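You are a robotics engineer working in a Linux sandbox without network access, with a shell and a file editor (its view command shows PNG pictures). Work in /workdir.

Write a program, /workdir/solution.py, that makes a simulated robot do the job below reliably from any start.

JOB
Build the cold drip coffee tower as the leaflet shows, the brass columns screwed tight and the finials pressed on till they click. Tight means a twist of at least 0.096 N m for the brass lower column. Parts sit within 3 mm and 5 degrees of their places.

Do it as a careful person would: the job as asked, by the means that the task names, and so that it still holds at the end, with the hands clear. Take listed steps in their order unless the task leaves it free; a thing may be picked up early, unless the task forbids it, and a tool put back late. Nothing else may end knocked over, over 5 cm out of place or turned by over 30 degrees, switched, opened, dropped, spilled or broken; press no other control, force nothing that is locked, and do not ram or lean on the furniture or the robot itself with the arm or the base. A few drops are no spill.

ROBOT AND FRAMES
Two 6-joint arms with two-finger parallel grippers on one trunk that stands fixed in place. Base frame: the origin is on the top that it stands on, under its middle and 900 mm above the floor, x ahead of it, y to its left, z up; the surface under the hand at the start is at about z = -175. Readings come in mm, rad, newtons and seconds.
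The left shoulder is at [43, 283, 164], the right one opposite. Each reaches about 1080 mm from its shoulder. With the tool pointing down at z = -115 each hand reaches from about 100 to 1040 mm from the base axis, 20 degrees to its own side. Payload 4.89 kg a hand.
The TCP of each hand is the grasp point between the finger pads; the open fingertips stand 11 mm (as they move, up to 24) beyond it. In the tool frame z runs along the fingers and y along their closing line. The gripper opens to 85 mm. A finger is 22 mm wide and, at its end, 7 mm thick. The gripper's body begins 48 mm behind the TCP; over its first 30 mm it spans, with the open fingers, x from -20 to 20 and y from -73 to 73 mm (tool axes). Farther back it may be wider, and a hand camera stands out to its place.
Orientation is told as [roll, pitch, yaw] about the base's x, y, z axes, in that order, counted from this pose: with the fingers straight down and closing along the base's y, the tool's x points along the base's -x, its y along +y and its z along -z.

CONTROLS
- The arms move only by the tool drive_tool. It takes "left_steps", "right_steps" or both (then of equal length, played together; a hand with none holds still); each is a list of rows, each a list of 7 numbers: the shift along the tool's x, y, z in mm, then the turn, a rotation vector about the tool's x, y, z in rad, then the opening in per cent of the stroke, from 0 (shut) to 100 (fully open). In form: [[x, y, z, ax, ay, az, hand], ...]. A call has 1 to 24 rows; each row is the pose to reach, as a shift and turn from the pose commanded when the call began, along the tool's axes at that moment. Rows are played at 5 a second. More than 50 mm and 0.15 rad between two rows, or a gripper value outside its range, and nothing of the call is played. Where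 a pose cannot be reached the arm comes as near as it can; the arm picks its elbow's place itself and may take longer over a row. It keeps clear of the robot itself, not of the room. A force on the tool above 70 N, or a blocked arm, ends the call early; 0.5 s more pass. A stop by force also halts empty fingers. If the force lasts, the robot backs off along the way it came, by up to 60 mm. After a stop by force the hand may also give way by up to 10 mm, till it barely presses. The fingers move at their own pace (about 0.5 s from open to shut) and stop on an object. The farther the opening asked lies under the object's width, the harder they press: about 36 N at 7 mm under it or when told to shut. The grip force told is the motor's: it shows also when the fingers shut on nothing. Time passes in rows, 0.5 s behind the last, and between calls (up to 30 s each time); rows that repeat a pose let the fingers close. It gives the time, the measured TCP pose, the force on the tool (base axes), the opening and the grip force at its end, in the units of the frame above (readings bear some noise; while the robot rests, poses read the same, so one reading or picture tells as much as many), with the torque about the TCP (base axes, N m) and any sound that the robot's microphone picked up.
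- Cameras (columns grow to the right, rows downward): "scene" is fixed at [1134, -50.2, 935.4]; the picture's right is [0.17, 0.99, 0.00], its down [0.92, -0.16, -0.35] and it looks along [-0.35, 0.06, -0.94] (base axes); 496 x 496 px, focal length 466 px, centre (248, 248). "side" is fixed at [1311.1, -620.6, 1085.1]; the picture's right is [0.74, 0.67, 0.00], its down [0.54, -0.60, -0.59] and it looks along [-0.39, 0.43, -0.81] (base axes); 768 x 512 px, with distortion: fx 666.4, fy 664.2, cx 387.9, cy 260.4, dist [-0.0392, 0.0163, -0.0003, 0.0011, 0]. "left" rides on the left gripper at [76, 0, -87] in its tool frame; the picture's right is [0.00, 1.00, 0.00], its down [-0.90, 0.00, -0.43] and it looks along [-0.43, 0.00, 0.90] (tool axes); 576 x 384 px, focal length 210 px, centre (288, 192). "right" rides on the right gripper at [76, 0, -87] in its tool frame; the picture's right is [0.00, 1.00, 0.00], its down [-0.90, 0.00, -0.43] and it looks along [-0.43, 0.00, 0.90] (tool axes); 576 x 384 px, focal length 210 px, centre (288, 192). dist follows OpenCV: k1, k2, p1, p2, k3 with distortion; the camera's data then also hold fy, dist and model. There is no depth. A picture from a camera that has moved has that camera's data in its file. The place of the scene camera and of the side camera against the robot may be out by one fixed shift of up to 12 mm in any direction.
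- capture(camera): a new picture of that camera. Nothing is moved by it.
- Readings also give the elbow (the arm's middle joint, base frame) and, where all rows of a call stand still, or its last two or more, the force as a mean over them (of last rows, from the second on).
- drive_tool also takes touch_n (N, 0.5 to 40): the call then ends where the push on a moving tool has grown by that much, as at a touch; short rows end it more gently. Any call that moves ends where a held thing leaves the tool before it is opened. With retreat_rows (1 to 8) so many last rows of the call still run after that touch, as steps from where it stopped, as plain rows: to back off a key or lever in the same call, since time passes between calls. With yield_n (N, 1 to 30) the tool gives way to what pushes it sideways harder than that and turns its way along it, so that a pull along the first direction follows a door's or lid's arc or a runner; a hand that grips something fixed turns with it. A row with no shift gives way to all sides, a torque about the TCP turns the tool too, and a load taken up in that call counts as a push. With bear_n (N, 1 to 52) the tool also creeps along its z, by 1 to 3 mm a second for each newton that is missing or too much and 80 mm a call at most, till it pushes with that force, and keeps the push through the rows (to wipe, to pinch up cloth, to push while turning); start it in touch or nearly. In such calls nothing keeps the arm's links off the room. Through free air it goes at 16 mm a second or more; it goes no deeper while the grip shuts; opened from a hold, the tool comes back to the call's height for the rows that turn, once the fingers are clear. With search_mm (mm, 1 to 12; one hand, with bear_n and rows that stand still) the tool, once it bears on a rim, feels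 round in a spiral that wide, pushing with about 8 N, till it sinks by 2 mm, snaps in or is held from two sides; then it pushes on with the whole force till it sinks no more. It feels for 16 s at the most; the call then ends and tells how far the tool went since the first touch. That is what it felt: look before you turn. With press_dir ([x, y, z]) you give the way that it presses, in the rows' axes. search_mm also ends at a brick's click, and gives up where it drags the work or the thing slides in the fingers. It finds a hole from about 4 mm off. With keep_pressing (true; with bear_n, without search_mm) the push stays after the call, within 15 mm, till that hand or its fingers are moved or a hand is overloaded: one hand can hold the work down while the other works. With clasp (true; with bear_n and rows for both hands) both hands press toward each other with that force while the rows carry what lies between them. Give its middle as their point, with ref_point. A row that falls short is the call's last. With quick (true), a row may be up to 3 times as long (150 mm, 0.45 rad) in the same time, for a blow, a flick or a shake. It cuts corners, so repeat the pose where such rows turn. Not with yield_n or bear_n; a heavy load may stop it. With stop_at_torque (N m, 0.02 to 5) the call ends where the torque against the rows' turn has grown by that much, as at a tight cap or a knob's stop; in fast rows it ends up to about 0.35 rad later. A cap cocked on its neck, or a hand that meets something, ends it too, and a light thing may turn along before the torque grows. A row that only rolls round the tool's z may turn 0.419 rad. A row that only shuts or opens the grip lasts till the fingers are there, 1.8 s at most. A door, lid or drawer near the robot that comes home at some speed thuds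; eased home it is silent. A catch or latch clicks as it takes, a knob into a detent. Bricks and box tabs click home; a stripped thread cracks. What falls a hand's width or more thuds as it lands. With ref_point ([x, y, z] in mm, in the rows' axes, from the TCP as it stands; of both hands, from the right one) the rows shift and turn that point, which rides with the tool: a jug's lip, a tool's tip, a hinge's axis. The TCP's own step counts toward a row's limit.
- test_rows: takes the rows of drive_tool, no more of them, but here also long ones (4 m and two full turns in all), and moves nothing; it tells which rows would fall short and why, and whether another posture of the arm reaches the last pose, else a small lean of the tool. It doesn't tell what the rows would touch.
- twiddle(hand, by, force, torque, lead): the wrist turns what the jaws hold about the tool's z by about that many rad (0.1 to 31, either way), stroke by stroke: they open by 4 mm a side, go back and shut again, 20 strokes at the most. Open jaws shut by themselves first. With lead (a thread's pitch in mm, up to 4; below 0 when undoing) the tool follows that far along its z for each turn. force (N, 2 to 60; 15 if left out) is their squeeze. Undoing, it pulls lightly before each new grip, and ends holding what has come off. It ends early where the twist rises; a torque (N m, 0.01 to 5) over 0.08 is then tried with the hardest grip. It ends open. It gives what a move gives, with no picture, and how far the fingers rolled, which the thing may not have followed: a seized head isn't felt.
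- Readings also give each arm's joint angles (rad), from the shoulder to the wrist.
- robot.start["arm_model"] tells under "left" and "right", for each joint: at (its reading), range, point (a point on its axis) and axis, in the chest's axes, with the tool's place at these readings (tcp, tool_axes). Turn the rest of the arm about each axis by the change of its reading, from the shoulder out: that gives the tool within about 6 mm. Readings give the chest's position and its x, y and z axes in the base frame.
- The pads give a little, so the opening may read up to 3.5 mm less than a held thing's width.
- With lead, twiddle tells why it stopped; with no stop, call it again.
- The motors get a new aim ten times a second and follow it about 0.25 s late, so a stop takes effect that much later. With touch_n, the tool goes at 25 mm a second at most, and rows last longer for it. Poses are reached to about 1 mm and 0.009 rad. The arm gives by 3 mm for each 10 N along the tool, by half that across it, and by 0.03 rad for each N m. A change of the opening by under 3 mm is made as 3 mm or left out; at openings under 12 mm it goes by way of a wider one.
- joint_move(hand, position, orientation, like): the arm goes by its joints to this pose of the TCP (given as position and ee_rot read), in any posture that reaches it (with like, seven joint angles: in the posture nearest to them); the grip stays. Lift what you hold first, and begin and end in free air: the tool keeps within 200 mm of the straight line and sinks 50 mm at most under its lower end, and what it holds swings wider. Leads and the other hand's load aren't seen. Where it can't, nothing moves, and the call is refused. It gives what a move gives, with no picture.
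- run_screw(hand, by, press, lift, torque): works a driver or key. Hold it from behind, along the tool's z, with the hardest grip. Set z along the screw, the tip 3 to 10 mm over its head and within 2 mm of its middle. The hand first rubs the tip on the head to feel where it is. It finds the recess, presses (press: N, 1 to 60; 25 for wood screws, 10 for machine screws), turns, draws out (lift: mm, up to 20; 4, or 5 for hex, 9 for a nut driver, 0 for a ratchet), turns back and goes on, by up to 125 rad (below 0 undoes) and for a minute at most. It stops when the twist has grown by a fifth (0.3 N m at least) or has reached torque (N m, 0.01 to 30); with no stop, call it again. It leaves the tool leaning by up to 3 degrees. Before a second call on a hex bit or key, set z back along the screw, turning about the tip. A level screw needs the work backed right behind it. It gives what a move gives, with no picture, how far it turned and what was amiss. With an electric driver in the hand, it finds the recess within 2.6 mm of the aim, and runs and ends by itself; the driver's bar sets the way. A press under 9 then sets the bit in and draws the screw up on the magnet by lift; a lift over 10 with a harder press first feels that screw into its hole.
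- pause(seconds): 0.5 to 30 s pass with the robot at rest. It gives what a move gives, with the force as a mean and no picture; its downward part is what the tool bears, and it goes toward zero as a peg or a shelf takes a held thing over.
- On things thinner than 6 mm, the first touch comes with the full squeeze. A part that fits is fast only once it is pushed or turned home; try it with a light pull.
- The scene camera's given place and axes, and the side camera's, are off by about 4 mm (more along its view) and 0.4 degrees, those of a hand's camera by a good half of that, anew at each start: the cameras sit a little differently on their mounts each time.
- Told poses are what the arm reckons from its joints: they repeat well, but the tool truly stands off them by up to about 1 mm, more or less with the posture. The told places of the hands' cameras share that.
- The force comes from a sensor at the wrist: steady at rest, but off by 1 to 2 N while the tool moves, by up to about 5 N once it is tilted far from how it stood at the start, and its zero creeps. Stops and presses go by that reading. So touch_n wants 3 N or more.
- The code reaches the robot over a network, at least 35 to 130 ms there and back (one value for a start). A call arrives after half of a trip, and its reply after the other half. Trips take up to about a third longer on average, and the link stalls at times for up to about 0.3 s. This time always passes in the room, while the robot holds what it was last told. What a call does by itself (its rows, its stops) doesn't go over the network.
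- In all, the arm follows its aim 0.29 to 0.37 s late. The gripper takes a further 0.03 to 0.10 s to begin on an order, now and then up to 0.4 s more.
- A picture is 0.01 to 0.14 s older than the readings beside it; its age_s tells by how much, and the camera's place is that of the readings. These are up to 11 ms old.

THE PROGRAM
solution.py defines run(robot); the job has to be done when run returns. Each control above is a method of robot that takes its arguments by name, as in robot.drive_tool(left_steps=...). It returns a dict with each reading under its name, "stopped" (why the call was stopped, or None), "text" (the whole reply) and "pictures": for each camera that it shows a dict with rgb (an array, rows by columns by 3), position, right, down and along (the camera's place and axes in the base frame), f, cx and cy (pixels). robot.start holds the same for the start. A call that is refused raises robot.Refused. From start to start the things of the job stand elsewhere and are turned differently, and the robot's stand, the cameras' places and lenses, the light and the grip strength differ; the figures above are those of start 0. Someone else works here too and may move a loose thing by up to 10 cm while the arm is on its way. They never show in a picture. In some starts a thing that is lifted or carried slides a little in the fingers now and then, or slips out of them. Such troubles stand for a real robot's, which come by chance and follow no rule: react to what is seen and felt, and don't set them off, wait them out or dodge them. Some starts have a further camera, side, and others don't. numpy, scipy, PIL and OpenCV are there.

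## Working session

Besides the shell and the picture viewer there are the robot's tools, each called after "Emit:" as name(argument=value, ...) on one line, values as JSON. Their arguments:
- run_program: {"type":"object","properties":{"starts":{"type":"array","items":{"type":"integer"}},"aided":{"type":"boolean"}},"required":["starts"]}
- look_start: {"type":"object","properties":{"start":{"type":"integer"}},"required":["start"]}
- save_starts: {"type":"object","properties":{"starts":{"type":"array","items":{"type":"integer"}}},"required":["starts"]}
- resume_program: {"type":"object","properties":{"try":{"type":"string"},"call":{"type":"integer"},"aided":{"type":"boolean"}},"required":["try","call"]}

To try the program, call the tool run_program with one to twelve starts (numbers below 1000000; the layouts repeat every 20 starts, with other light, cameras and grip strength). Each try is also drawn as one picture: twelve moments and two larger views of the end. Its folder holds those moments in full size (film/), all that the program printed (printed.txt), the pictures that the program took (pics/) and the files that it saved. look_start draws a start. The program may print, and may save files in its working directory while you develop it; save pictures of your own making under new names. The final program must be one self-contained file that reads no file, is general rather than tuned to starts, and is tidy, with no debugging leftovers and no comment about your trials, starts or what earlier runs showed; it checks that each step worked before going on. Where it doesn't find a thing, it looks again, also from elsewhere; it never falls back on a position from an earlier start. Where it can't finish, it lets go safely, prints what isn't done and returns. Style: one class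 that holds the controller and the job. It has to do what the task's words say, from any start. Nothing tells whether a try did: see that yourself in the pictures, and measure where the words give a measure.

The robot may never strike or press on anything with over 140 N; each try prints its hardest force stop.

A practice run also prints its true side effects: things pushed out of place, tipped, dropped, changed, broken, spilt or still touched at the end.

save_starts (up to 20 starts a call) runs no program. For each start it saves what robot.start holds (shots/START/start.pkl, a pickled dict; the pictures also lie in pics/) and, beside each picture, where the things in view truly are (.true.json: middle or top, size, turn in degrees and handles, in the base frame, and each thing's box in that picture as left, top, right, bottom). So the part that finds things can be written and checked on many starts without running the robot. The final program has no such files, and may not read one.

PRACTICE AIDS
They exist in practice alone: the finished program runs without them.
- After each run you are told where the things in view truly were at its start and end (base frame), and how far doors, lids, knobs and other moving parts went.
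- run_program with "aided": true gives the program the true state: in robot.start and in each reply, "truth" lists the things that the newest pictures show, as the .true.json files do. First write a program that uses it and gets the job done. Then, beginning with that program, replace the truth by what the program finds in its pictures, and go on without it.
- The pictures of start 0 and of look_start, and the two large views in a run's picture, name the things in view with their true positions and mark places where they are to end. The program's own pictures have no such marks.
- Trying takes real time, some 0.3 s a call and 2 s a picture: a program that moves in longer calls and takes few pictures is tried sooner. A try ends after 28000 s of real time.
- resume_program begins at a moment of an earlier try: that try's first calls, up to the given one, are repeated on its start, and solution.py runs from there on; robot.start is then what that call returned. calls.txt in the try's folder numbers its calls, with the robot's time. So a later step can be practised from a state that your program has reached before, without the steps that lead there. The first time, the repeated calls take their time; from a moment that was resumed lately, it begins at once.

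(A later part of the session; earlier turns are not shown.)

Emit:
run_program(starts=[152,153,154,155,156,157,158,159,160,161,162,163], aided=true)

```text
start 152: the program ran to its end; ended at 1338 s after 539 calls; force stops 0; side effects: none; picture: runs/014_start152/film.png
truly, at the start (base frame, mm): coffee tower base middle [713.0, -73.0, -159.0], turned -157.0 degrees; small coffee carafe middle [627.0, 335.0, -138.0], turned 80.0 degrees; carafe funnel middle [744.0, -378.0, -161.0], turned 11.0 degrees; black upper column middle [675.0, -425.0, -122.0], turned 90.0 degrees; black upper column middle [675.0, -340.0, -122.0], turned 90.0 degrees; black upper column middle [675.0, -255.0, -122.0], turned 90.0 degrees; walnut tower shelf middle [617.0, 195.0, -155.0], turned 80.0 degrees; walnut tower shelf middle [779.0, 277.0, -155.0], turned 80.0 degrees; amber grounds cup middle [701.0, 322.0, -141.0], turned 80.0 degrees; white filter disc middle [820.0, -425.0, -155.0], turned 90.0 degrees; steel drip spreader middle [820.0, -340.0, -159.0], turned 90.0 degrees; blue water chamber middle [739.0, 142.0, -136.0], turned 80.0 degrees; red drip valve middle [811.0, 129.0, -149.0], turned 80.0 degrees; walnut chamber lid middle [820.0, -255.0, -158.0], turned 90.0 degrees; brass lower column middle [605.0, -425.0, -113.0], turned 90.0 degrees; brass lower column middle [605.0, -340.0, -113.0], turned 90.0 degrees
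truly, at the end (base frame, mm): coffee tower base middle [713.0, -74.0, -159.0], turned -157.0 degrees; small coffee carafe middle [713.0, -74.0, -122.0], turned 75.0 degrees; carafe funnel middle [714.0, -74.0, -88.0], turned 6.0 degrees; black upper column middle [654.0, -66.0, -3.0], turned 89.0 degrees; black upper column middle [749.0, -26.0, -3.0], turned 104.0 degrees; black upper column middle [736.0, -129.0, -3.0], turned 110.0 degrees; walnut tower shelf middle [698.0, -71.0, -56.0], turned 83.0 degrees; walnut tower shelf middle [698.0, -72.0, 32.0], turned 83.0 degrees; amber grounds cup middle [714.0, -73.0, -36.0], turned 80.0 degrees; white filter disc middle [713.0, -74.0, -32.0], turned 90.0 degrees; steel drip spreader middle [713.0, -74.0, -1.0], turned 90.0 degrees; blue water chamber middle [714.0, -73.0, 57.0], turned 120.0 degrees; red drip valve middle [714.0, -73.0, 62.0], turned 80.0 degrees; walnut chamber lid middle [714.0, -73.0, 99.0], turned 90.0 degrees; brass lower column middle [654.0, -66.0, -97.0], turned 96.0 degrees; brass lower column middle [749.0, -26.0, -97.0], turned 91.0 degrees
!! layout 12 {1: 0.3, 2: 0.6, 14: 0.5, 17: 0.7}
!! dropped at [627.3, -233.0, 55.7] call 38
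!! step 1 brass column took 2 attempts
!! dropped at [704.6, -120.3, 67.7] call 80
!! step 2 brass column took 2 attempts
!! dropped at [745.4, -219.4, 100.3] call 313
!! step 14 finial took 2 attempts
!! dropped at [741.8, 20.2, 144.9] call 438
!! step 17 chamber took 4 attempts
The tower is built.
!! end call 539 sim 1338 real 2191 cpu 401

start 153: the program ran to its end; ended at 1308 s after 610 calls; force stops 0; side effects: none; picture: runs/014_start153/film.png
truly, at the start (base frame, mm): coffee tower base middle [768.0, -15.0, -159.0], turned -166.0 degrees; small coffee carafe middle [636.0, 390.0, -138.0], turned 85.0 degrees; carafe funnel middle [750.0, -380.0, -161.0], turned 90.0 degrees; black upper column middle [675.0, -375.0, -122.0], turned 90.0 degrees; black upper column middle [675.0, -290.0, -122.0], turned 90.0 degrees; black upper column middle [675.0, -205.0, -122.0], turned 90.0 degrees; walnut tower shelf middle [639.0, 249.0, -155.0], turned 85.0 degrees; walnut tower shelf middle [792.0, 346.0, -155.0], turned 85.0 degrees; amber grounds cup middle [710.0, 384.0, -141.0], turned 85.0 degrees; white filter disc middle [820.0, -375.0, -155.0], turned 90.0 degrees; steel drip spreader middle [820.0, -290.0, -159.0], turned 90.0 degrees; blue water chamber middle [766.0, 208.0, -136.0], turned 85.0 degrees; red drip valve middle [839.0, 202.0, -149.0], turned 85.0 degrees; walnut chamber lid middle [820.0, -205.0, -158.0], turned 90.0 degrees; brass lower column middle [605.0, -375.0, -113.0], turned 90.0 degrees; brass lower column middle [605.0, -290.0, -113.0], turned 90.0 degrees
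truly, at the end (base frame, mm): coffee tower base middle [768.0, -15.0, -159.0], turned -166.0 degrees; small coffee carafe middle [768.0, -15.0, -122.0], turned 71.0 degrees; carafe funnel middle [768.0, -15.0, -88.0], turned 137.0 degrees; black upper column middle [711.0, 1.0, -3.0], turned 90.0 degrees; black upper column middle [812.0, 27.0, -3.0], turned 100.0 degrees; black upper column middle [783.0, -73.0, -3.0], turned 99.0 degrees; walnut tower shelf middle [754.0, -10.0, -56.0], turned 74.0 degrees; walnut tower shelf middle [753.0, -10.0, 32.0], turned 74.0 degrees; amber grounds cup middle [769.0, -14.0, -36.0], turned 87.0 degrees; white filter disc middle [769.0, -15.0, -32.0], turned 90.0 degrees; steel drip spreader middle [769.0, -15.0, -1.0], turned 91.0 degrees; blue water chamber middle [768.0, -14.0, 57.0], turned 86.0 degrees; red drip valve middle [768.0, -14.0, 62.0], turned 124.0 degrees; walnut chamber lid middle [769.0, -14.0, 99.0], turned 90.0 degrees; brass lower column middle [711.0, 1.0, -97.0], turned 38.0 degrees; brass lower column middle [811.0, 27.0, -97.0], turned 94.0 degrees
!! layout 13 {1: 0.5, 3: 0.8, 15: 0.9, 18: 0.7}
!! dropped at [731.8, -110.5, 56.1] call 38
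!! step 1 brass column took 3 attempts
!! dropped at [701.8, -29.8, 68.3] call 136
!! step 3 brass column took 3 attempts
!! dropped at [811.3, 27.2, 116.9] call 445
!! step 15 finial took 2 attempts
!! dropped at [790.6, 46.2, 182.2] call 551
!! step 18 valve took 2 attempts
The tower is built.
!! end call 610 sim 1308 real 1874 cpu 154

start 154: the program ran to its end; ended at 1503 s after 666 calls; force stops 0; side effects: none; picture: runs/014_start154/film.png
truly, at the start (base frame, mm): coffee tower base middle [665.0, 1.0, -159.0], turned 44.0 degrees; small coffee carafe middle [645.0, 391.0, -138.0], turned 86.0 degrees; carafe funnel middle [743.0, -308.0, -161.0], turned -84.0 degrees; black upper column middle [675.0, -375.0, -122.0], turned 90.0 degrees; black upper column middle [675.0, -290.0, -122.0], turned 90.0 degrees; black upper column middle [675.0, -205.0, -122.0], turned 90.0 degrees; walnut tower shelf middle [649.0, 250.0, -155.0], turned 86.0 degrees; walnut tower shelf middle [802.0, 349.0, -155.0], turned 86.0 degrees; amber grounds cup middle [719.0, 386.0, -141.0], turned 86.0 degrees; white filter disc middle [820.0, -375.0, -155.0], turned 90.0 degrees; steel drip spreader middle [820.0, -290.0, -159.0], turned 90.0 degrees; blue water chamber middle [776.0, 211.0, -136.0], turned 86.0 degrees; red drip valve middle [849.0, 205.0, -149.0], turned 86.0 degrees; walnut chamber lid middle [820.0, -205.0, -158.0], turned 90.0 degrees; brass lower column middle [605.0, -375.0, -113.0], turned 90.0 degrees; brass lower column middle [605.0, -290.0, -113.0], turned 90.0 degrees
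truly, at the end (base frame, mm): coffee tower base middle [664.0, 1.0, -159.0], turned 44.0 degrees; small coffee carafe middle [664.0, 1.0, -122.0], turned 96.0 degrees; carafe funnel middle [664.0, 1.0, -88.0], turned -23.0 degrees; black upper column middle [722.0, 15.0, -3.0], turned 83.0 degrees; black upper column middle [647.0, -56.0, -3.0], turned 75.0 degrees; black upper column middle [623.0, 44.0, -3.0], turned 80.0 degrees; walnut tower shelf middle [654.0, 12.0, -56.0], turned 44.0 degrees; walnut tower shelf middle [654.0, 12.0, 32.0], turned 43.0 degrees; amber grounds cup middle [665.0, 0.0, -36.0], turned 88.0 degrees; white filter disc middle [664.0, -1.0, -32.0], turned 85.0 degrees; steel drip spreader middle [664.0, 1.0, -1.0], turned 90.0 degrees; blue water chamber middle [664.0, 1.0, 57.0], turned 87.0 degrees; red drip valve middle [665.0, 1.0, 62.0], turned 85.0 degrees; walnut chamber lid middle [664.0, 0.0, 99.0], turned -7.0 degrees; brass lower column middle [722.0, 15.0, -97.0], turned -50.0 degrees; brass lower column middle [647.0, -57.0, -97.0], turned -141.0 degrees
!! layout 14 {2: 0.4, 3: 0.95, 16: 0.7, 19: 0.7}
!! dropped at [617.8, -223.4, 66.9] call 57
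!! step 2 brass column took 4 attempts
!! dropped at [725.1, 14.4, 61.0] call 152
!! step 3 brass column took 4 attempts
!! dropped at [694.9, -81.7, 113.8] call 480
!! step 16 finial took 3 attempts
!! dropped at [723.1, -78.3, 165.4] call 602
!! step 19 lid took 3 attempts
The tower is built.
!! end call 666 sim 1503 real 2231 cpu 266

start 155: the program ran to its end; ended at 2119 s after 708 calls; force stops 0; side effects: none; picture: runs/014_start155/film.png
truly, at the start (base frame, mm): coffee tower base middle [700.0, -113.0, -159.0], turned 71.0 degrees; small coffee carafe middle [632.0, 272.0, -138.0], turned 90.0 degrees; carafe funnel middle [750.0, -480.0, -161.0], turned 90.0 degrees; black upper column middle [675.0, -475.0, -122.0], turned 90.0 degrees; black upper column middle [675.0, -390.0, -122.0], turned 90.0 degrees; black upper column middle [675.0, -305.0, -122.0], turned 90.0 degrees; walnut tower shelf middle [646.0, 132.0, -155.0], turned 90.0 degrees; walnut tower shelf middle [792.0, 241.0, -155.0], turned 90.0 degrees; amber grounds cup middle [707.0, 272.0, -141.0], turned 90.0 degrees; white filter disc middle [820.0, -475.0, -155.0], turned 90.0 degrees; steel drip spreader middle [820.0, -390.0, -159.0], turned 90.0 degrees; blue water chamber middle [776.0, 101.0, -136.0], turned 90.0 degrees; red drip valve middle [849.0, 101.0, -149.0], turned 90.0 degrees; walnut chamber lid middle [820.0, -305.0, -158.0], turned 90.0 degrees; brass lower column middle [605.0, -475.0, -113.0], turned 90.0 degrees; brass lower column middle [605.0, -390.0, -113.0], turned 90.0 degrees
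truly, at the end (base frame, mm): coffee tower base middle [700.0, -114.0, -159.0], turned 70.0 degrees; small coffee carafe middle [700.0, -114.0, -122.0], turned 98.0 degrees; carafe funnel middle [701.0, -113.0, -88.0], turned -172.0 degrees; black upper column middle [675.0, -475.0, -122.0], turned 90.0 degrees; black upper column middle [675.0, -390.0, -122.0], turned 90.0 degrees; black upper column middle [650.0, -123.0, -106.0], turned 90.0 degrees; walnut tower shelf middle [686.0, -108.0, -56.0], turned 70.0 degrees; walnut tower shelf middle [792.0, 241.0, -155.0], turned 90.0 degrees; amber grounds cup middle [701.0, -114.0, -36.0], turned 89.0 degrees; white filter disc middle [701.0, -114.0, -32.0], turned 89.0 degrees; steel drip spreader middle [700.0, -113.0, -1.0], turned 90.0 degrees; blue water chamber middle [754.0, 164.0, -136.0], turned 90.0 degrees; red drip valve middle [849.0, 101.0, -149.0], turned 90.0 degrees; walnut chamber lid middle [820.0, -305.0, -158.0], turned 90.0 degrees; brass lower column middle [746.0, -75.0, -97.0], turned 97.0 degrees; brass lower column middle [711.0, -173.0, -97.0], turned 95.0 degrees
!! layout 15 {1: 0.85, 4: 0.6, 10: 0.8, 14: 0.8}
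!! dropped at [644.3, -93.6, 6.9] call 38
!! step 1 brass column took 3 attempts
!! dropped at [676.7, 16.5, 62.0] call 156
!! step 4 carafe took 3 attempts
!! dropped at [644.4, -93.9, 103.0] call 304
Stopped: the black column could not be brought to its place. Not fitted: black column, black column, black column, shelf, finial, finial, finial, chamber, valve, lid
!! end call 708 sim 2119 real 3285 cpu 858

start 156: the program ran to its end; ended at 1319 s after 557 calls; force stops 0; side effects: none; picture: runs/014_start156/film.png
truly, at the start (base frame, mm): coffee tower base middle [669.0, -132.0, -159.0], turned -167.0 degrees; small coffee carafe middle [613.0, 295.0, -138.0], turned 87.0 degrees; carafe funnel middle [750.0, -505.0, -161.0], turned 62.0 degrees; black upper column middle [675.0, -475.0, -122.0], turned 90.0 degrees; black upper column middle [675.0, -390.0, -122.0], turned 90.0 degrees; black upper column middle [675.0, -305.0, -122.0], turned 90.0 degrees; walnut tower shelf middle [621.0, 154.0, -155.0], turned 87.0 degrees; walnut tower shelf middle [771.0, 256.0, -155.0], turned 87.0 degrees; amber grounds cup middle [688.0, 291.0, -141.0], turned 87.0 degrees; white filter disc middle [820.0, -475.0, -155.0], turned 90.0 degrees; steel drip spreader middle [820.0, -390.0, -159.0], turned 90.0 degrees; blue water chamber middle [749.0, 117.0, -136.0], turned 87.0 degrees; red drip valve middle [822.0, 113.0, -149.0], turned 87.0 degrees; walnut chamber lid middle [820.0, -305.0, -158.0], turned 90.0 degrees; brass lower column middle [605.0, -475.0, -113.0], turned 90.0 degrees; brass lower column middle [605.0, -390.0, -113.0], turned 90.0 degrees
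truly, at the end (base frame, mm): coffee tower base middle [669.0, -132.0, -159.0], turned -167.0 degrees; small coffee carafe middle [669.0, -132.0, -122.0], turned 73.0 degrees; carafe funnel middle [670.0, -133.0, -88.0], turned 153.0 degrees; black upper column middle [612.0, -115.0, -3.0], turned 89.0 degrees; black upper column middle [713.0, -92.0, -3.0], turned 96.0 degrees; black upper column middle [683.0, -191.0, -3.0], turned 100.0 degrees; walnut tower shelf middle [655.0, -128.0, -56.0], turned 72.0 degrees; walnut tower shelf middle [655.0, -128.0, 32.0], turned 73.0 degrees; amber grounds cup middle [670.0, -132.0, -36.0], turned 66.0 degrees; white filter disc middle [670.0, -133.0, -32.0], turned 89.0 degrees; steel drip spreader middle [669.0, -132.0, -1.0], turned 90.0 degrees; blue water chamber middle [669.0, -132.0, 57.0], turned 87.0 degrees; red drip valve middle [670.0, -132.0, 62.0], turned 87.0 degrees; walnut chamber lid middle [670.0, -132.0, 99.0], turned 89.0 degrees; brass lower column middle [612.0, -115.0, -97.0], turned 95.0 degrees; brass lower column middle [713.0, -91.0, -97.0], turned -139.0 degrees
!! layout 16 {2: 0.75, 7: 0.6, 11: 0.5, 15: 0.6}
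!! dropped at [704.4, -120.6, 66.7] call 57
!! step 2 brass column took 3 attempts
!! dropped at [675.0, 30.0, 44.3] call 205
!! step 7 cup took 3 attempts
!! dropped at [688.4, -290.5, 136.9] call 320
!! step 11 black column took 2 attempts
!! dropped at [670.9, -252.3, 110.8] call 440
!! step 15 finial took 3 attempts
The tower is built.
!! end call 557 sim 1319 real 2071 cpu 280

start 157: the program ran to its end; ended at 901 s after 266 calls; force stops 0; side effects: none; picture: runs/014_start157/film.png
truly, at the start (base frame, mm): coffee tower base middle [770.0, -23.0, -159.0], turned -59.0 degrees; small coffee carafe middle [623.0, 334.0, -138.0], turned 88.0 degrees; carafe funnel middle [750.0, -430.0, -161.0], turned 90.0 degrees; black upper column middle [675.0, -425.0, -122.0], turned 90.0 degrees; black upper column middle [675.0, -340.0, -122.0], turned 90.0 degrees; black upper column middle [675.0, -255.0, -122.0], turned 90.0 degrees; walnut tower shelf middle [632.0, 194.0, -155.0], turned 88.0 degrees; walnut tower shelf middle [781.0, 298.0, -155.0], turned 88.0 degrees; amber grounds cup middle [698.0, 332.0, -141.0], turned 88.0 degrees; white filter disc middle [820.0, -425.0, -155.0], turned 90.0 degrees; steel drip spreader middle [820.0, -340.0, -159.0], turned 90.0 degrees; blue water chamber middle [761.0, 159.0, -136.0], turned 88.0 degrees; red drip valve middle [834.0, 156.0, -149.0], turned 88.0 degrees; walnut chamber lid middle [820.0, -255.0, -158.0], turned 90.0 degrees; brass lower column middle [605.0, -425.0, -113.0], turned 90.0 degrees; brass lower column middle [605.0, -340.0, -113.0], turned 90.0 degrees
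truly, at the end (base frame, mm): coffee tower base middle [771.0, -23.0, -159.0], turned -59.0 degrees; small coffee carafe middle [623.0, 334.0, -138.0], turned 88.0 degrees; carafe funnel middle [750.0, -430.0, -161.0], turned 90.0 degrees; black upper column middle [675.0, -425.0, -122.0], turned 90.0 degrees; black upper column middle [674.0, -340.0, -122.0], turned 89.0 degrees; black upper column middle [675.0, -254.0, -122.0], turned 91.0 degrees; walnut tower shelf middle [632.0, 194.0, -155.0], turned 88.0 degrees; walnut tower shelf middle [781.0, 298.0, -155.0], turned 88.0 degrees; amber grounds cup middle [698.0, 332.0, -141.0], turned 88.0 degrees; white filter disc middle [820.0, -425.0, -155.0], turned 90.0 degrees; steel drip spreader middle [820.0, -340.0, -159.0], turned 90.0 degrees; blue water chamber middle [761.0, 159.0, -136.0], turned 88.0 degrees; red drip valve middle [834.0, 156.0, -149.0], turned 88.0 degrees; walnut chamber lid middle [820.0, -255.0, -158.0], turned 90.0 degrees; brass lower column middle [692.0, -335.0, -162.0], turned -146.0 degrees; brass lower column middle [718.0, 6.0, -97.0], turned 95.0 degrees
!! layout 17 {3: 0.6, 8: 0.6, 12: 0.9, 16: 0.95}
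!! dropped at [710.5, -208.2, 65.5] call 76
Stopped: the brass column could not be brought to its place. Not fitted: brass column, carafe, funnel, shelf, cup, filter, spreader, black column, black column, black column, shelf, finial, finial, finial, chamber, valve, lid
!! end call 266 sim 901 real 1365 cpu 319

start 158: the program ran to its end; ended at 972 s after 486 calls; force stops 0; side effects: none; picture: runs/014_start158/film.png
truly, at the start (base frame, mm): coffee tower base middle [758.0, -55.0, -159.0], turned 37.0 degrees; small coffee carafe middle [627.0, 328.0, -138.0], turned 87.0 degrees; carafe funnel middle [750.0, -430.0, -161.0], turned 90.0 degrees; black upper column middle [675.0, -425.0, -122.0], turned 90.0 degrees; black upper column middle [675.0, -340.0, -122.0], turned 90.0 degrees; black upper column middle [675.0, -255.0, -122.0], turned 90.0 degrees; walnut tower shelf middle [634.0, 188.0, -155.0], turned 87.0 degrees; walnut tower shelf middle [785.0, 290.0, -155.0], turned 87.0 degrees; amber grounds cup middle [702.0, 324.0, -141.0], turned 87.0 degrees; white filter disc middle [820.0, -425.0, -155.0], turned 90.0 degrees; steel drip spreader middle [820.0, -340.0, -159.0], turned 90.0 degrees; blue water chamber middle [763.0, 151.0, -136.0], turned 87.0 degrees; red drip valve middle [835.0, 147.0, -149.0], turned 87.0 degrees; walnut chamber lid middle [820.0, -255.0, -158.0], turned 90.0 degrees; brass lower column middle [605.0, -425.0, -113.0], turned 90.0 degrees; brass lower column middle [605.0, -340.0, -113.0], turned 90.0 degrees
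truly, at the end (base frame, mm): coffee tower base middle [758.0, -56.0, -159.0], turned 37.0 degrees; small coffee carafe middle [758.0, -56.0, -122.0], turned 93.0 degrees; carafe funnel middle [758.0, -56.0, -88.0], turned 135.0 degrees; black upper column middle [818.0, -49.0, -3.0], turned 89.0 degrees; black upper column middle [734.0, -111.0, -3.0], turned 75.0 degrees; black upper column middle [722.0, -8.0, -3.0], turned 70.0 degrees; walnut tower shelf middle [749.0, -44.0, -56.0], turned 36.0 degrees; walnut tower shelf middle [749.0, -43.0, 32.0], turned 36.0 degrees; amber grounds cup middle [759.0, -56.0, -36.0], turned 88.0 degrees; white filter disc middle [758.0, -56.0, -32.0], turned 90.0 degrees; steel drip spreader middle [758.0, -56.0, -1.0], turned 90.0 degrees; blue water chamber middle [758.0, -56.0, 57.0], turned 88.0 degrees; red drip valve middle [759.0, -56.0, 62.0], turned 86.0 degrees; walnut chamber lid middle [759.0, -56.0, 99.0], turned 89.0 degrees; brass lower column middle [817.0, -49.0, -97.0], turned 96.0 degrees; brass lower column middle [734.0, -111.0, -97.0], turned 96.0 degrees
!! layout 18 {4: 'unconfirm', 8: 'unconfirm', 9: 'unconfirm', 10: 'unconfirm', 13: 'unconfirm', 14: 'unconfirm', 17: 'unconfirm', 18: 'unconfirm', 19: 'unconfirm'}
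!! step 4 carafe took 2 attempts
!! step 8 filter took 3 attempts
!! step 9 spreader took 2 attempts
!! step 10 black column took 2 attempts
!! step 13 shelf took 2 attempts
!! step 14 finial took 2 attempts
!! step 17 chamber took 2 attempts
!! step 18 valve took 2 attempts
!! step 19 lid took 2 attempts
The tower is built.
!! end call 486 sim 972 real 1376 cpu 65

start 159: the program ran to its end; ended at 937 s after 429 calls; force stops 0; side effects: none; picture: runs/014_start159/film.png
truly, at the start (base frame, mm): coffee tower base middle [769.0, -95.0, -159.0], turned 89.0 degrees; small coffee carafe middle [632.0, 344.0, -138.0], turned 86.0 degrees; carafe funnel middle [727.0, -426.0, -161.0], turned -87.0 degrees; black upper column middle [675.0, -425.0, -122.0], turned 90.0 degrees; black upper column middle [675.0, -340.0, -122.0], turned 90.0 degrees; black upper column middle [675.0, -255.0, -122.0], turned 90.0 degrees; walnut tower shelf middle [637.0, 203.0, -155.0], turned 86.0 degrees; walnut tower shelf middle [789.0, 304.0, -155.0], turned 86.0 degrees; amber grounds cup middle [707.0, 339.0, -141.0], turned 86.0 degrees; white filter disc middle [820.0, -425.0, -155.0], turned 90.0 degrees; steel drip spreader middle [820.0, -340.0, -159.0], turned 90.0 degrees; blue water chamber middle [765.0, 165.0, -136.0], turned 86.0 degrees; red drip valve middle [838.0, 160.0, -149.0], turned 86.0 degrees; walnut chamber lid middle [820.0, -255.0, -158.0], turned 90.0 degrees; brass lower column middle [605.0, -425.0, -113.0], turned 90.0 degrees; brass lower column middle [605.0, -340.0, -113.0], turned 90.0 degrees
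truly, at the end (base frame, mm): coffee tower base middle [771.0, -95.0, -159.0], turned 89.0 degrees; small coffee carafe middle [770.0, -95.0, -122.0], turned 87.0 degrees; carafe funnel middle [771.0, -95.0, -88.0], turned -120.0 degrees; black upper column middle [802.0, -44.0, -3.0], turned 115.0 degrees; black upper column middle [800.0, -147.0, -3.0], turned 65.0 degrees; black upper column middle [711.0, -94.0, -3.0], turned 83.0 degrees; walnut tower shelf middle [756.0, -94.0, -56.0], turned 88.0 degrees; walnut tower shelf middle [755.0, -95.0, 32.0], turned 89.0 degrees; amber grounds cup middle [772.0, -95.0, -36.0], turned 87.0 degrees; white filter disc middle [771.0, -95.0, -32.0], turned 91.0 degrees; steel drip spreader middle [771.0, -95.0, -1.0], turned 90.0 degrees; blue water chamber middle [770.0, -94.0, 57.0], turned 94.0 degrees; red drip valve middle [770.0, -93.0, 62.0], turned 86.0 degrees; walnut chamber lid middle [770.0, -93.0, 99.0], turned 90.0 degrees; brass lower column middle [802.0, -44.0, -97.0], turned 95.0 degrees; brass lower column middle [799.0, -148.0, -97.0], turned 96.0 degrees
!! layout 19 {10: 1.0, 13: 1.0, 14: 1.0, 17: 1.0, 18: 1.0, 19: 1.0}
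!! dropped at [710.8, -93.4, 97.0] call 206
!! step 10 black column took 2 attempts
!! dropped at [757.6, -70.9, 114.0] call 260
!! step 13 shelf took 2 attempts
!! dropped at [712.4, -94.5, 117.3] call 283
!! step 14 finial took 2 attempts
!! dropped at [771.8, -94.8, 144.9] call 370
!! step 17 chamber took 2 attempts
!! dropped at [768.3, -91.7, 188.9] call 393
!! step 18 valve took 2 attempts
!! dropped at [770.8, -95.8, 173.1] call 416
!! step 19 lid took 2 attempts
The tower is built.
!! end call 429 sim 937 real 1332 cpu 41

start 160: the program ran to its end; ended at 1299 s after 561 calls; force stops 0; side effects: none; picture: runs/014_start160/film.png
truly, at the start (base frame, mm): coffee tower base middle [669.0, -48.0, -159.0], turned -40.0 degrees; small coffee carafe middle [641.0, 337.0, -138.0], turned 87.0 degrees; carafe funnel middle [732.0, -371.0, -161.0], turned -78.0 degrees; black upper column middle [675.0, -425.0, -122.0], turned 90.0 degrees; black upper column middle [675.0, -340.0, -122.0], turned 90.0 degrees; black upper column middle [675.0, -255.0, -122.0], turned 90.0 degrees; walnut tower shelf middle [647.0, 197.0, -155.0], turned 87.0 degrees; walnut tower shelf middle [798.0, 298.0, -155.0], turned 87.0 degrees; amber grounds cup middle [716.0, 333.0, -141.0], turned 87.0 degrees; white filter disc middle [820.0, -425.0, -155.0], turned 90.0 degrees; steel drip spreader middle [820.0, -340.0, -159.0], turned 90.0 degrees; blue water chamber middle [775.0, 159.0, -136.0], turned 87.0 degrees; red drip valve middle [848.0, 155.0, -149.0], turned 87.0 degrees; walnut chamber lid middle [820.0, -255.0, -158.0], turned 90.0 degrees; brass lower column middle [605.0, -425.0, -113.0], turned 90.0 degrees; brass lower column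 middle [605.0, -340.0, -113.0], turned 90.0 degrees
truly, at the end (base frame, mm): coffee tower base middle [679.0, -36.0, -159.0], turned -40.0 degrees; small coffee carafe middle [678.0, -34.0, -122.0], turned 83.0 degrees; carafe funnel middle [678.0, -35.0, -88.0], turned -85.0 degrees; black upper column middle [700.0, -91.0, -3.0], turned 110.0 degrees; black upper column middle [620.0, -25.0, -3.0], turned 90.0 degrees; black upper column middle [717.0, 10.0, -3.0], turned 105.0 degrees; walnut tower shelf middle [664.0, -32.0, -56.0], turned 80.0 degrees; walnut tower shelf middle [664.0, -33.0, 32.0], turned 80.0 degrees; amber grounds cup middle [679.0, -35.0, -36.0], turned 87.0 degrees; white filter disc middle [679.0, -35.0, -32.0], turned 89.0 degrees; steel drip spreader middle [679.0, -35.0, -1.0], turned 179.0 degrees; blue water chamber middle [678.0, -35.0, 57.0], turned 88.0 degrees; red drip valve middle [530.0, -119.0, -153.0], turned 0.0 degrees; walnut chamber lid middle [820.0, -255.0, -158.0], turned 90.0 degrees; brass lower column middle [700.0, -92.0, -97.0], turned 96.0 degrees; brass lower column middle [620.0, -25.0, -97.0], turned 95.0 degrees
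!! layout 0 {1: 1.0, 5: 0.8, 9: 0.8, 18: 0.4}
!! dropped at [706.5, -1.0, -17.0] call 38
!! step 1 brass column took 2 attempts
!! dropped at [677.4, -33.8, 13.9] call 142
!! step 5 funnel took 2 attempts
!! dropped at [692.9, -65.2, 69.4] call 241
!! step 9 spreader took 2 attempts
!! dropped at [846.6, 154.0, 167.5] call 455
Stopped: the valve cannot be put down. Not fitted: valve, lid
!! end call 561 sim 1299 real 1979 cpu 203

start 161: the program ran to its end; ended at 5364 s after 1762 calls; force stops 0; side effects: none; picture: runs/014_start161/film.png
truly, at the start (base frame, mm): coffee tower base middle [684.0, -48.0, -159.0], turned -22.0 degrees; small coffee carafe middle [611.0, 328.0, -138.0], turned 88.0 degrees; carafe funnel middle [729.0, -420.0, -161.0], turned 137.0 degrees; black upper column middle [675.0, -425.0, -122.0], turned 90.0 degrees; black upper column middle [675.0, -340.0, -122.0], turned 90.0 degrees; black upper column middle [675.0, -255.0, -122.0], turned 90.0 degrees; walnut tower shelf middle [622.0, 188.0, -155.0], turned 88.0 degrees; walnut tower shelf middle [770.0, 293.0, -155.0], turned 88.0 degrees; amber grounds cup middle [686.0, 326.0, -141.0], turned 88.0 degrees; white filter disc middle [820.0, -425.0, -155.0], turned 90.0 degrees; steel drip spreader middle [820.0, -340.0, -159.0], turned 90.0 degrees; blue water chamber middle [751.0, 154.0, -136.0], turned 88.0 degrees; red drip valve middle [824.0, 151.0, -149.0], turned 88.0 degrees; walnut chamber lid middle [820.0, -255.0, -158.0], turned 90.0 degrees; brass lower column middle [605.0, -425.0, -113.0], turned 90.0 degrees; brass lower column middle [605.0, -340.0, -113.0], turned 90.0 degrees
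truly, at the end (base frame, mm): coffee tower base middle [684.0, -48.0, -159.0], turned -23.0 degrees; small coffee carafe middle [685.0, -48.0, -122.0], turned 94.0 degrees; carafe funnel middle [685.0, -48.0, -88.0], turned 177.0 degrees; black upper column middle [675.0, -425.0, -122.0], turned 90.0 degrees; black upper column middle [675.0, -340.0, -122.0], turned 90.0 degrees; black upper column middle [675.0, -255.0, -122.0], turned 90.0 degrees; walnut tower shelf middle [690.0, 35.0, -130.0], turned 96.0 degrees; walnut tower shelf middle [770.0, 293.0, -155.0], turned 88.0 degrees; amber grounds cup middle [686.0, 326.0, -141.0], turned 88.0 degrees; white filter disc middle [820.0, -425.0, -155.0], turned 90.0 degrees; steel drip spreader middle [820.0, -340.0, -159.0], turned 90.0 degrees; blue water chamber middle [693.0, 166.0, -136.0], turned 88.0 degrees; red drip valve middle [824.0, 151.0, -149.0], turned 88.0 degrees; walnut chamber lid middle [820.0, -255.0, -158.0], turned 90.0 degrees; brass lower column middle [721.0, -96.0, -97.0], turned 95.0 degrees; brass lower column middle [625.0, -56.0, -97.0], turned 4.0 degrees
!! layout 1 {2: 1.0, 6: 0.8, 17: 0.4, 19: 0.9}
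!! dropped at [626.3, -54.8, 62.0] call 57
!! step 2 brass column took 4 attempts
!! dropped at [669.7, -26.3, 25.2] call 203
Stopped: a part lies beyond the reach of the right hand. Not fitted: shelf, cup, filter, spreader, black column, black column, black column, shelf, finial, finial, finial, chamber, valve, lid
!! end call 1762 sim 5364 real 8098 cpu 3009

start 162: the program ran to its end; ended at 1108 s after 479 calls; force stops 0; side effects: none; picture: runs/014_start162/film.png
truly, at the start (base frame, mm): coffee tower base middle [715.0, -118.0, -159.0], turned 165.0 degrees; small coffee carafe middle [648.0, 239.0, -138.0], turned 88.0 degrees; carafe funnel middle [732.0, -552.0, -161.0], turned 94.0 degrees; black upper column middle [675.0, -525.0, -122.0], turned 90.0 degrees; black upper column middle [675.0, -440.0, -122.0], turned 90.0 degrees; black upper column middle [675.0, -355.0, -122.0], turned 90.0 degrees; walnut tower shelf middle [659.0, 99.0, -155.0], turned 88.0 degrees; walnut tower shelf middle [807.0, 205.0, -155.0], turned 88.0 degrees; amber grounds cup middle [723.0, 237.0, -141.0], turned 88.0 degrees; white filter disc middle [820.0, -525.0, -155.0], turned 90.0 degrees; steel drip spreader middle [820.0, -440.0, -159.0], turned 90.0 degrees; blue water chamber middle [788.0, 65.0, -136.0], turned 88.0 degrees; red drip valve middle [861.0, 63.0, -149.0], turned 88.0 degrees; walnut chamber lid middle [820.0, -355.0, -158.0], turned 90.0 degrees; brass lower column middle [605.0, -525.0, -113.0], turned 90.0 degrees; brass lower column middle [605.0, -440.0, -113.0], turned 90.0 degrees
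truly, at the end (base frame, mm): coffee tower base middle [715.0, -119.0, -159.0], turned 165.0 degrees; small coffee carafe middle [714.0, -119.0, -122.0], turned 137.0 degrees; carafe funnel middle [715.0, -119.0, -88.0], turned 86.0 degrees; black upper column middle [673.0, -77.0, -3.0], turned 80.0 degrees; black upper column middle [773.0, -103.0, -3.0], turned 90.0 degrees; black upper column middle [700.0, -177.0, -3.0], turned 75.0 degrees; walnut tower shelf middle [705.0, -108.0, -56.0], turned 45.0 degrees; walnut tower shelf middle [712.0, -134.0, 32.0], turned -14.0 degrees; amber grounds cup middle [717.0, -120.0, -36.0], turned 89.0 degrees; white filter disc middle [717.0, -120.0, -32.0], turned 90.0 degrees; steel drip spreader middle [716.0, -120.0, -1.0], turned 89.0 degrees; blue water chamber middle [716.0, -119.0, 57.0], turned 98.0 degrees; red drip valve middle [717.0, -119.0, 62.0], turned 88.0 degrees; walnut chamber lid middle [717.0, -119.0, 99.0], turned 90.0 degrees; brass lower column middle [673.0, -76.0, -97.0], turned 95.0 degrees; brass lower column middle [773.0, -103.0, -97.0], turned 97.0 degrees
!! layout 2 {3: 0.2, 4: 0.9, 13: 0.5, 14: 0.3}
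!! dropped at [609.8, -490.4, 67.0] call 82
!! step 3 brass column took 2 attempts
!! dropped at [714.8, -119.7, 52.9] call 125
!! step 4 carafe took 2 attempts
!! dropped at [773.4, 99.2, 98.9] call 294
!! step 13 shelf took 2 attempts
!! dropped at [750.1, -350.5, 64.2] call 334
!! step 14 finial took 2 attempts
The tower is built.
!! end call 479 sim 1108 real 1575 cpu 147

start 163: the program ran to its end; ended at 1713 s after 434 calls; force stops 0; side effects: none; picture: runs/014_start163/film.png
truly, at the start (base frame, mm): coffee tower base middle [659.0, -76.0, -159.0], turned 105.0 degrees; small coffee carafe middle [650.0, 345.0, -138.0], turned 85.0 degrees; carafe funnel middle [750.0, -430.0, -161.0], turned 90.0 degrees; black upper column middle [675.0, -425.0, -122.0], turned 90.0 degrees; black upper column middle [675.0, -340.0, -122.0], turned 90.0 degrees; black upper column middle [675.0, -255.0, -122.0], turned 90.0 degrees; walnut tower shelf middle [652.0, 205.0, -155.0], turned 85.0 degrees; walnut tower shelf middle [807.0, 301.0, -155.0], turned 85.0 degrees; amber grounds cup middle [725.0, 339.0, -141.0], turned 85.0 degrees; white filter disc middle [820.0, -425.0, -155.0], turned 90.0 degrees; steel drip spreader middle [820.0, -340.0, -159.0], turned 90.0 degrees; blue water chamber middle [779.0, 163.0, -136.0], turned 85.0 degrees; red drip valve middle [852.0, 156.0, -149.0], turned 85.0 degrees; walnut chamber lid middle [820.0, -255.0, -158.0], turned 90.0 degrees; brass lower column middle [605.0, -425.0, -113.0], turned 90.0 degrees; brass lower column middle [605.0, -340.0, -113.0], turned 90.0 degrees
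truly, at the end (base frame, mm): coffee tower base middle [659.0, -76.0, -159.0], turned 104.0 degrees; small coffee carafe middle [660.0, -76.0, -122.0], turned 103.0 degrees; carafe funnel middle [660.0, -76.0, -88.0], turned 166.0 degrees; black upper column middle [675.0, -425.0, -122.0], turned 90.0 degrees; black upper column middle [675.0, -340.0, -122.0], turned 90.0 degrees; black upper column middle [675.0, -255.0, -122.0], turned 90.0 degrees; walnut tower shelf middle [644.0, -80.0, -56.0], turned 104.0 degrees; walnut tower shelf middle [807.0, 301.0, -155.0], turned 85.0 degrees; amber grounds cup middle [548.0, -73.0, -144.0], turned 175.0 degrees; white filter disc middle [820.0, -425.0, -155.0], turned 90.0 degrees; steel drip spreader middle [820.0, -340.0, -159.0], turned 90.0 degrees; blue water chamber middle [779.0, 163.0, -136.0], turned 85.0 degrees; red drip valve middle [852.0, 156.0, -149.0], turned 85.0 degrees; walnut chamber lid middle [820.0, -255.0, -158.0], turned 90.0 degrees; brass lower column middle [675.0, -18.0, -97.0], turned 97.0 degrees; brass lower column middle [701.0, -119.0, -97.0], turned 96.0 degrees
!! layout 3 {1: 0.65, 7: 0.85, 8: 0.9, 18: 0.9}
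!! dropped at [600.4, -91.3, 56.1] call 38
!! step 1 brass column took 3 attempts
!! step 4 carafe took 2 attempts
!! dropped at [661.2, -76.3, 46.4] call 234
Stopped: the cup could not be brought to its place. Not fitted: cup, filter, spreader, black column, black column, black column, shelf, finial, finial, finial, chamber, valve, lid
!! end call 434 sim 1713 real 3017 cpu 1016
```

```bash
cd /workdir; cat dev/sec.sh; dev/sec.sh 014_start160 18 70
```

```text
#!/bin/bash
# sec.sh RUN STEP [maxlines]
awk "/^--- step $2 /{f=1;print;next} /^--- step/{f=0} f" /workdir/runs/$1/debug.txt | grep -v '^      pic\|     press' | sed 's/stopped in row//; s/(right hand)//; s/(left hand)//; s/\.0,/,/g; s/\.0\]/]/g; s/  */ /g' | cut -c1-170 | head -${3:-30}
--- step 18 valve call 446 t 1022.7 real 1569 cpu 134
 -- attempt 1 call 446
take valve [ 847.4 154.8 -169.7] 0.77 yaw 0.0 lean 0 room 10.0 cost 0.0 None
 width 12.0 None
 held [ 0.1 -0.1 53.5] was [-0.1 0. 53.5] tilt [-0. 0.1 -0. ] 0.86 
carry valve yaw 0.0 room 12.0
 #454 drive_tool ['heard: thud']
!! dropped at [846.6, 154, 167.5] call 455
 -- attempt 2 call 457
 hunches [([784, 172, -161], 99, 0.72, 16), ([802, 165, -148], 180, 0.59, 7), ([799, 168, -148], 0, 0.45, 4), ([773, 174, -148], 0, 0.36, 1)]
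 examined valve [ 783.9 172.5 -161.7] tilt 99.0 az 164 bottom -170.9 trust 0.68 5 views
take valve [ 804.2 166.9 -158.4] 0.74 yaw -0.28 lean 43 room 10.0 cost 11.7 None
 width 22.0 None
 held [ 1.5 -0. 22.1] was [ 2. -0. 22.] tilt [-0. 0.2 -0. ] 0.65 
aside [ 525.7 -138.6 -149.2] yaw -1.8 lean 56 part tilt 0.2 room 6.0 cost 15.3
 down [-0.6 -0.3 -3.3] 22.0
 -- attempt 3 call 484
 hunches [([538, -83, -161], 99, 0.71, 10), ([530, -100, -148], 180, 0.49, 7), ([535, -97, -148], 0, 0.47, 4), ([525, -71, -161], 99, 0.39, 3)]
 examined valve [ 539.8 -82.9 -165.4] tilt 99.0 az 75 bottom -174.6 trust 0.68 5 views
take valve [ 534.3 -103.5 -162. ] 0.61 yaw -1.84 lean 9 room 9.9 cost 21.0 None
 width 22.0 None
 held [ 4. -0. 17.] was [ 3.9 -0. 17. ] tilt [-0. 0. -0.] 0.62 
aside [ 548.7 -107.1 -143.8] yaw 0.6 lean 9 part tilt 99.0 room 10.0 cost 67.9
 down [-0.3 0.1 -0.9] 22.0
 -- attempt 4 call 511
 hunches [([529, -119, -161], 99, 0.74, 13), ([511, -113, -161], 99, 0.38, 2), ([541, -114, -148], 0, 0.36, 0), ([518, -123, -148], 180, 0.37, 0), ([540, -108, -148], 180
 examined valve [ 529.8 -119.6 -165.3] tilt 99.0 az -146 bottom -174.5 trust 0.66 5 views
take valve [ 547.2 -108.3 -161.9] 0.7 yaw 0.6 lean 43 room 10.0 cost 11.4 None
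 width 22.0 None
 held [-3.9 0.3 25.4] was [-3.6 0. 25.3] tilt [-0. 0.1 -0. ] 0.51 
 #530 drive_tool [' 2 : the held thing left the tool; the commanded pose is now the measured one']
 -- attempt 5 call 532
 hunches [([530, -119, -161], 99, 0.72, 10), ([538, -109, -148], 180, 0.46, 1), ([517, -123, -148], 180, 0.43, 1)]
 examined valve [ 530.7 -118.9 -165.6] tilt 99.0 az -146 bottom -174.8 trust 0.69 5 views
take valve [ 548.3 -107.3 -162.2] 0.7 yaw 0.59 lean 43 room 10.0 cost 12.0 None
 width 22.0 None
 held [ 2.6 0.2 22.1] was [ 2.3 0. 22.2] tilt [ 0. -0.1 -0. ] 0.48 
aside [ 525.6 -139.2 -149.3] yaw -1.8 lean 56 part tilt 0.2 room 6.0 cost 16.0
 #554 drive_tool ['left hand out of reach, approached as far as the arm can: row 5 (row 5: the arm would meet the other arm; short by 1.0 mm and 0.07']
Stopped: the valve cannot be put down. Not fitted: valve, lid
aside [ 525.6 -139.2 -149.3] yaw -1.8 lean 56 part tilt 0.2 room 6.0 cost 16.0
 #556 drive_tool ['left hand out of reach, approached as far as the arm can: row 1 (row 1: the arm would meet the other arm; short by 2.0 mm and 0.10']
!! end call 561 sim 1299 real 1979 cpu 203
```

```bash
cd /workdir; dev/sec.sh 014_start157 3 90 | grep -v 'pic #' | cut -c1-220
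```

```text
--- step 3 brass column call 67 t 295.1 real 380 cpu 29
 -- attempt 1 call 67
take brass column [ 604.1 -425.8 -170.8] 0.86 yaw 0.0 lean 0 room 10.0 cost 0.0 None
 width 18.0 None
 held [ 0.4 0.1 85.3] was [ 0.2 0. 85.3] tilt [0. 0.1 0. ] 0.89 
carry brass column yaw 0.0 room 12.0
 #75 drive_tool ['heard: thud']
!! dropped at [710.5, -208.2, 65.5] call 76
 -- attempt 2 call 78
 hunches [([693, -336, -162], 90, 0.67, 21), ([680, -319, -162], 90, 0.58, 14), ([675, -311, -162], 90, 0.41, 6), ([694, -316, -113], 0, 0.4, 2), ([700, -325, -113], 0, 0
 examined brass column [ 691.4 -336.2 -161.8] tilt 90.0 az -56 bottom -170.6 trust 0.79 5 views
take brass column [ 658. -288.6 -161.8] 0.75 yaw 2.17 lean 9 room -4.0 cost 42.0 None
 missed [ 0.8 0.9 71.8] 9 : the force on the tool changed by as much as was asked; the commanded pose now lies on the row's line, as far along as the tool got
 -- attempt 3 call 95
 hunches [([693, -336, -162], 90, 0.61, 14), ([678, -320, -162], 90, 0.51, 7), ([682, -332, -162], 90, 0.45, 7), ([671, -306, -162], 90, 0.35, 4), ([697, -347, -162], 90,
 examined brass column [ 691.5 -336.1 -162. ] tilt 90.0 az -56 bottom -170.8 trust 0.79 5 views
take brass column [ 658.7 -288.4 -162. ] 0.75 yaw 2.17 lean 9 room -4.0 cost 42.0 None
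 missed [ 0.3 0.1 72. ] 9 : the force on the tool changed by as much as was asked; the commanded pose now lies on the row's line, as far along as the tool got
 -- attempt 4 call 112
 hunches [([693, -335, -162], 90, 0.65, 14), ([678, -320, -162], 90, 0.55, 9), ([673, -311, -162], 90, 0.43, 8), ([679, -316, -113], 0, 0.37, 0), ([699, -351, -162], 90, 
 examined brass column [ 691.4 -336.2 -161.8] tilt 90.0 az -56 bottom -170.6 trust 0.8 5 views
take brass column [ 658.7 -288.3 -161.8] 0.79 yaw 2.17 lean 9 room -4.0 cost 42.0 None
 missed [ 0.8 0.1 71.8] 9 : the force on the tool changed by as much as was asked; the commanded pose now lies on the row's line, as far along as the tool got
 -- attempt 5 call 129
 hunches [([690, -337, -162], 90, 0.62, 14), ([678, -320, -162], 90, 0.53, 8), ([678, -331, -162], 90, 0.4, 6), ([678, -315, -113], 0, 0.43, 0), ([702, -351, -162], 90, 0
 examined brass column [ 691.5 -336. -161.9] tilt 90.0 az -56 bottom -170.7 trust 0.77 5 views
take brass column [ 658.6 -288.3 -161.9] 0.78 yaw 2.17 lean 9 room -3.9 cost 42.0 None
 missed [ 0.9 1.1 71.7] 9 : the force on the tool changed by as much as was asked; the commanded pose now lies on the row's line, as far along as the tool got
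 -- attempt 6 call 146
 hunches [([693, -336, -162], 90, 0.61, 13), ([678, -320, -162], 90, 0.52, 9), ([682, -332, -162], 90, 0.43, 8), ([675, -307, -162], 90, 0.37, 1), ([681, -318, -113], 0, 
 examined brass column [ 691.6 -336.1 -161.8] tilt 90.0 az -56 bottom -170.6 trust 0.76 5 views
take brass column [ 658.2 -288.8 -161.8] 0.7 yaw 2.17 lean 9 room -4.1 cost 42.0 None
 missed [ 0.8 0.2 71.9] 9 : the force on the tool changed by as much as was asked; the commanded pose now lies on the row's line, as far along as the tool got
 -- attempt 7 call 163
 hunches [([690, -338, -162], 90, 0.64, 14), ([678, -320, -162], 90, 0.53, 8), ([673, -312, -162], 90, 0.47, 8), ([700, -353, -162], 90, 0.35, 0), ([680, -319, -113], 0, 
 examined brass column [ 691.4 -336.1 -161.9] tilt 90.0 az -56 bottom -170.7 trust 0.79 5 views
take brass column [ 658.3 -288.5 -161.9] 0.87 yaw 2.17 lean 9 room -3.9 cost 42.0 None
 missed [ 1.6 0.5 72.1] 9 : the force on the tool changed by as much as was asked; the commanded pose now lies on the row's line, as far along as the tool got
 -- attempt 8 call 180
 hunches [([693, -336, -162], 90, 0.6, 15), ([678, -320, -162], 90, 0.54, 10), ([674, -311, -162], 90, 0.4, 7), ([682, -330, -162], 90, 0.4, 5), ([680, -315, -113], 0, 0.
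 examined brass column [ 691.4 -336.1 -162. ] tilt 90.0 az -56 bottom -170.8 trust 0.8 5 views
take brass column [ 658.6 -288.3 -162. ] 0.73 yaw 2.17 lean 9 room -3.9 cost 42.0 None
 missed [ 0.7 -0.2 72.2] 9 : the force on the tool changed by as much as was asked; the commanded pose now lies on the row's line, as far along as the tool got
 -- attempt 9 call 197
 hunches [([690, -337, -162], 90, 0.61, 14), ([678, -320, -162], 90, 0.53, 10), ([673, -311, -162], 90, 0.46, 8), ([679, -332, -162], 90, 0.43, 6), ([700, -352, -162], 90
 examined brass column [ 691.5 -336.1 -162. ] tilt 90.0 az -56 bottom -170.8 trust 0.81 5 views
take brass column [ 658.2 -288.7 -162. ] 0.77 yaw 2.17 lean 9 room -4.0 cost 42.0 None
 missed [ 0.8 0.7 72.1] 9 : the force on the tool changed by as much as was asked; the commanded pose now lies on the row's line, as far along as the tool got
 -- attempt 10 call 214
 hunches [([693, -336, -162], 90, 0.54, 13), ([678, -320, -162], 90, 0.55, 9), ([673, -311, -162], 90, 0.46, 8), ([681, -332, -162], 90, 0.39, 6), ([679, -317, -113], 0, 
 examined brass column [ 691.4 -336.1 -161.8] tilt 90.0 az -56 bottom -170.6 trust 0.8 5 views
take brass column [ 658.5 -288.5 -161.8] 0.79 yaw 2.17 lean 9 room -4.0 cost 42.0 None
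 missed [ 1.2 0.2 71.9] 9 : the force on the tool changed by as much as was asked; the commanded pose now lies on the row's line, as far along as the tool got
 -- attempt 11 call 231
 hunches [([690, -337, -162], 90, 0.64, 14), ([678, -320, -162], 90, 0.57, 11), ([679, -332, -162], 90, 0.52, 8), ([675, -311, -162], 90, 0.46, 8), ([700, -352, -162], 90
 examined brass column [ 691.5 -336.1 -161.9] tilt 90.0 az -56 bottom -170.7 trust 0.79 5 views
take brass column [ 658.5 -288.1 -161.9] 0.83 yaw 2.17 lean 9 room -4.0 cost 42.0 None
 missed [ 0.8 0.2 71.8] 9 : the force on the tool changed by as much as was asked; the commanded pose now lies on the row's line, as far along as the tool got
 -- attempt 12 call 248
 hunches [([690, -337, -162], 90, 0.69, 14), ([678, -320, -162], 90, 0.53, 8), ([680, -332, -162], 90, 0.48, 6), ([679, -317, -113], 0, 0.39, 0)]
 examined brass column [ 691.6 -336.1 -162.1] tilt 90.0 az -56 bottom -170.9 trust 0.78 5 views
take brass column [ 658.3 -288.5 -162.1] 0.73 yaw 2.17 lean 9 room -4.1 cost 42.0 None
 missed [ 0.5 1. 71.7] 9 : the force on the tool changed by as much as was asked; the commanded pose now lies on the row's line, as far along as the tool got
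Stopped: the brass column could not be brought to its place. Not fitted: brass column, carafe, funnel, shelf, cup, filter, spreader, black column, black column, black col
!! end call 266 sim 901 real 1365 cpu 319
```

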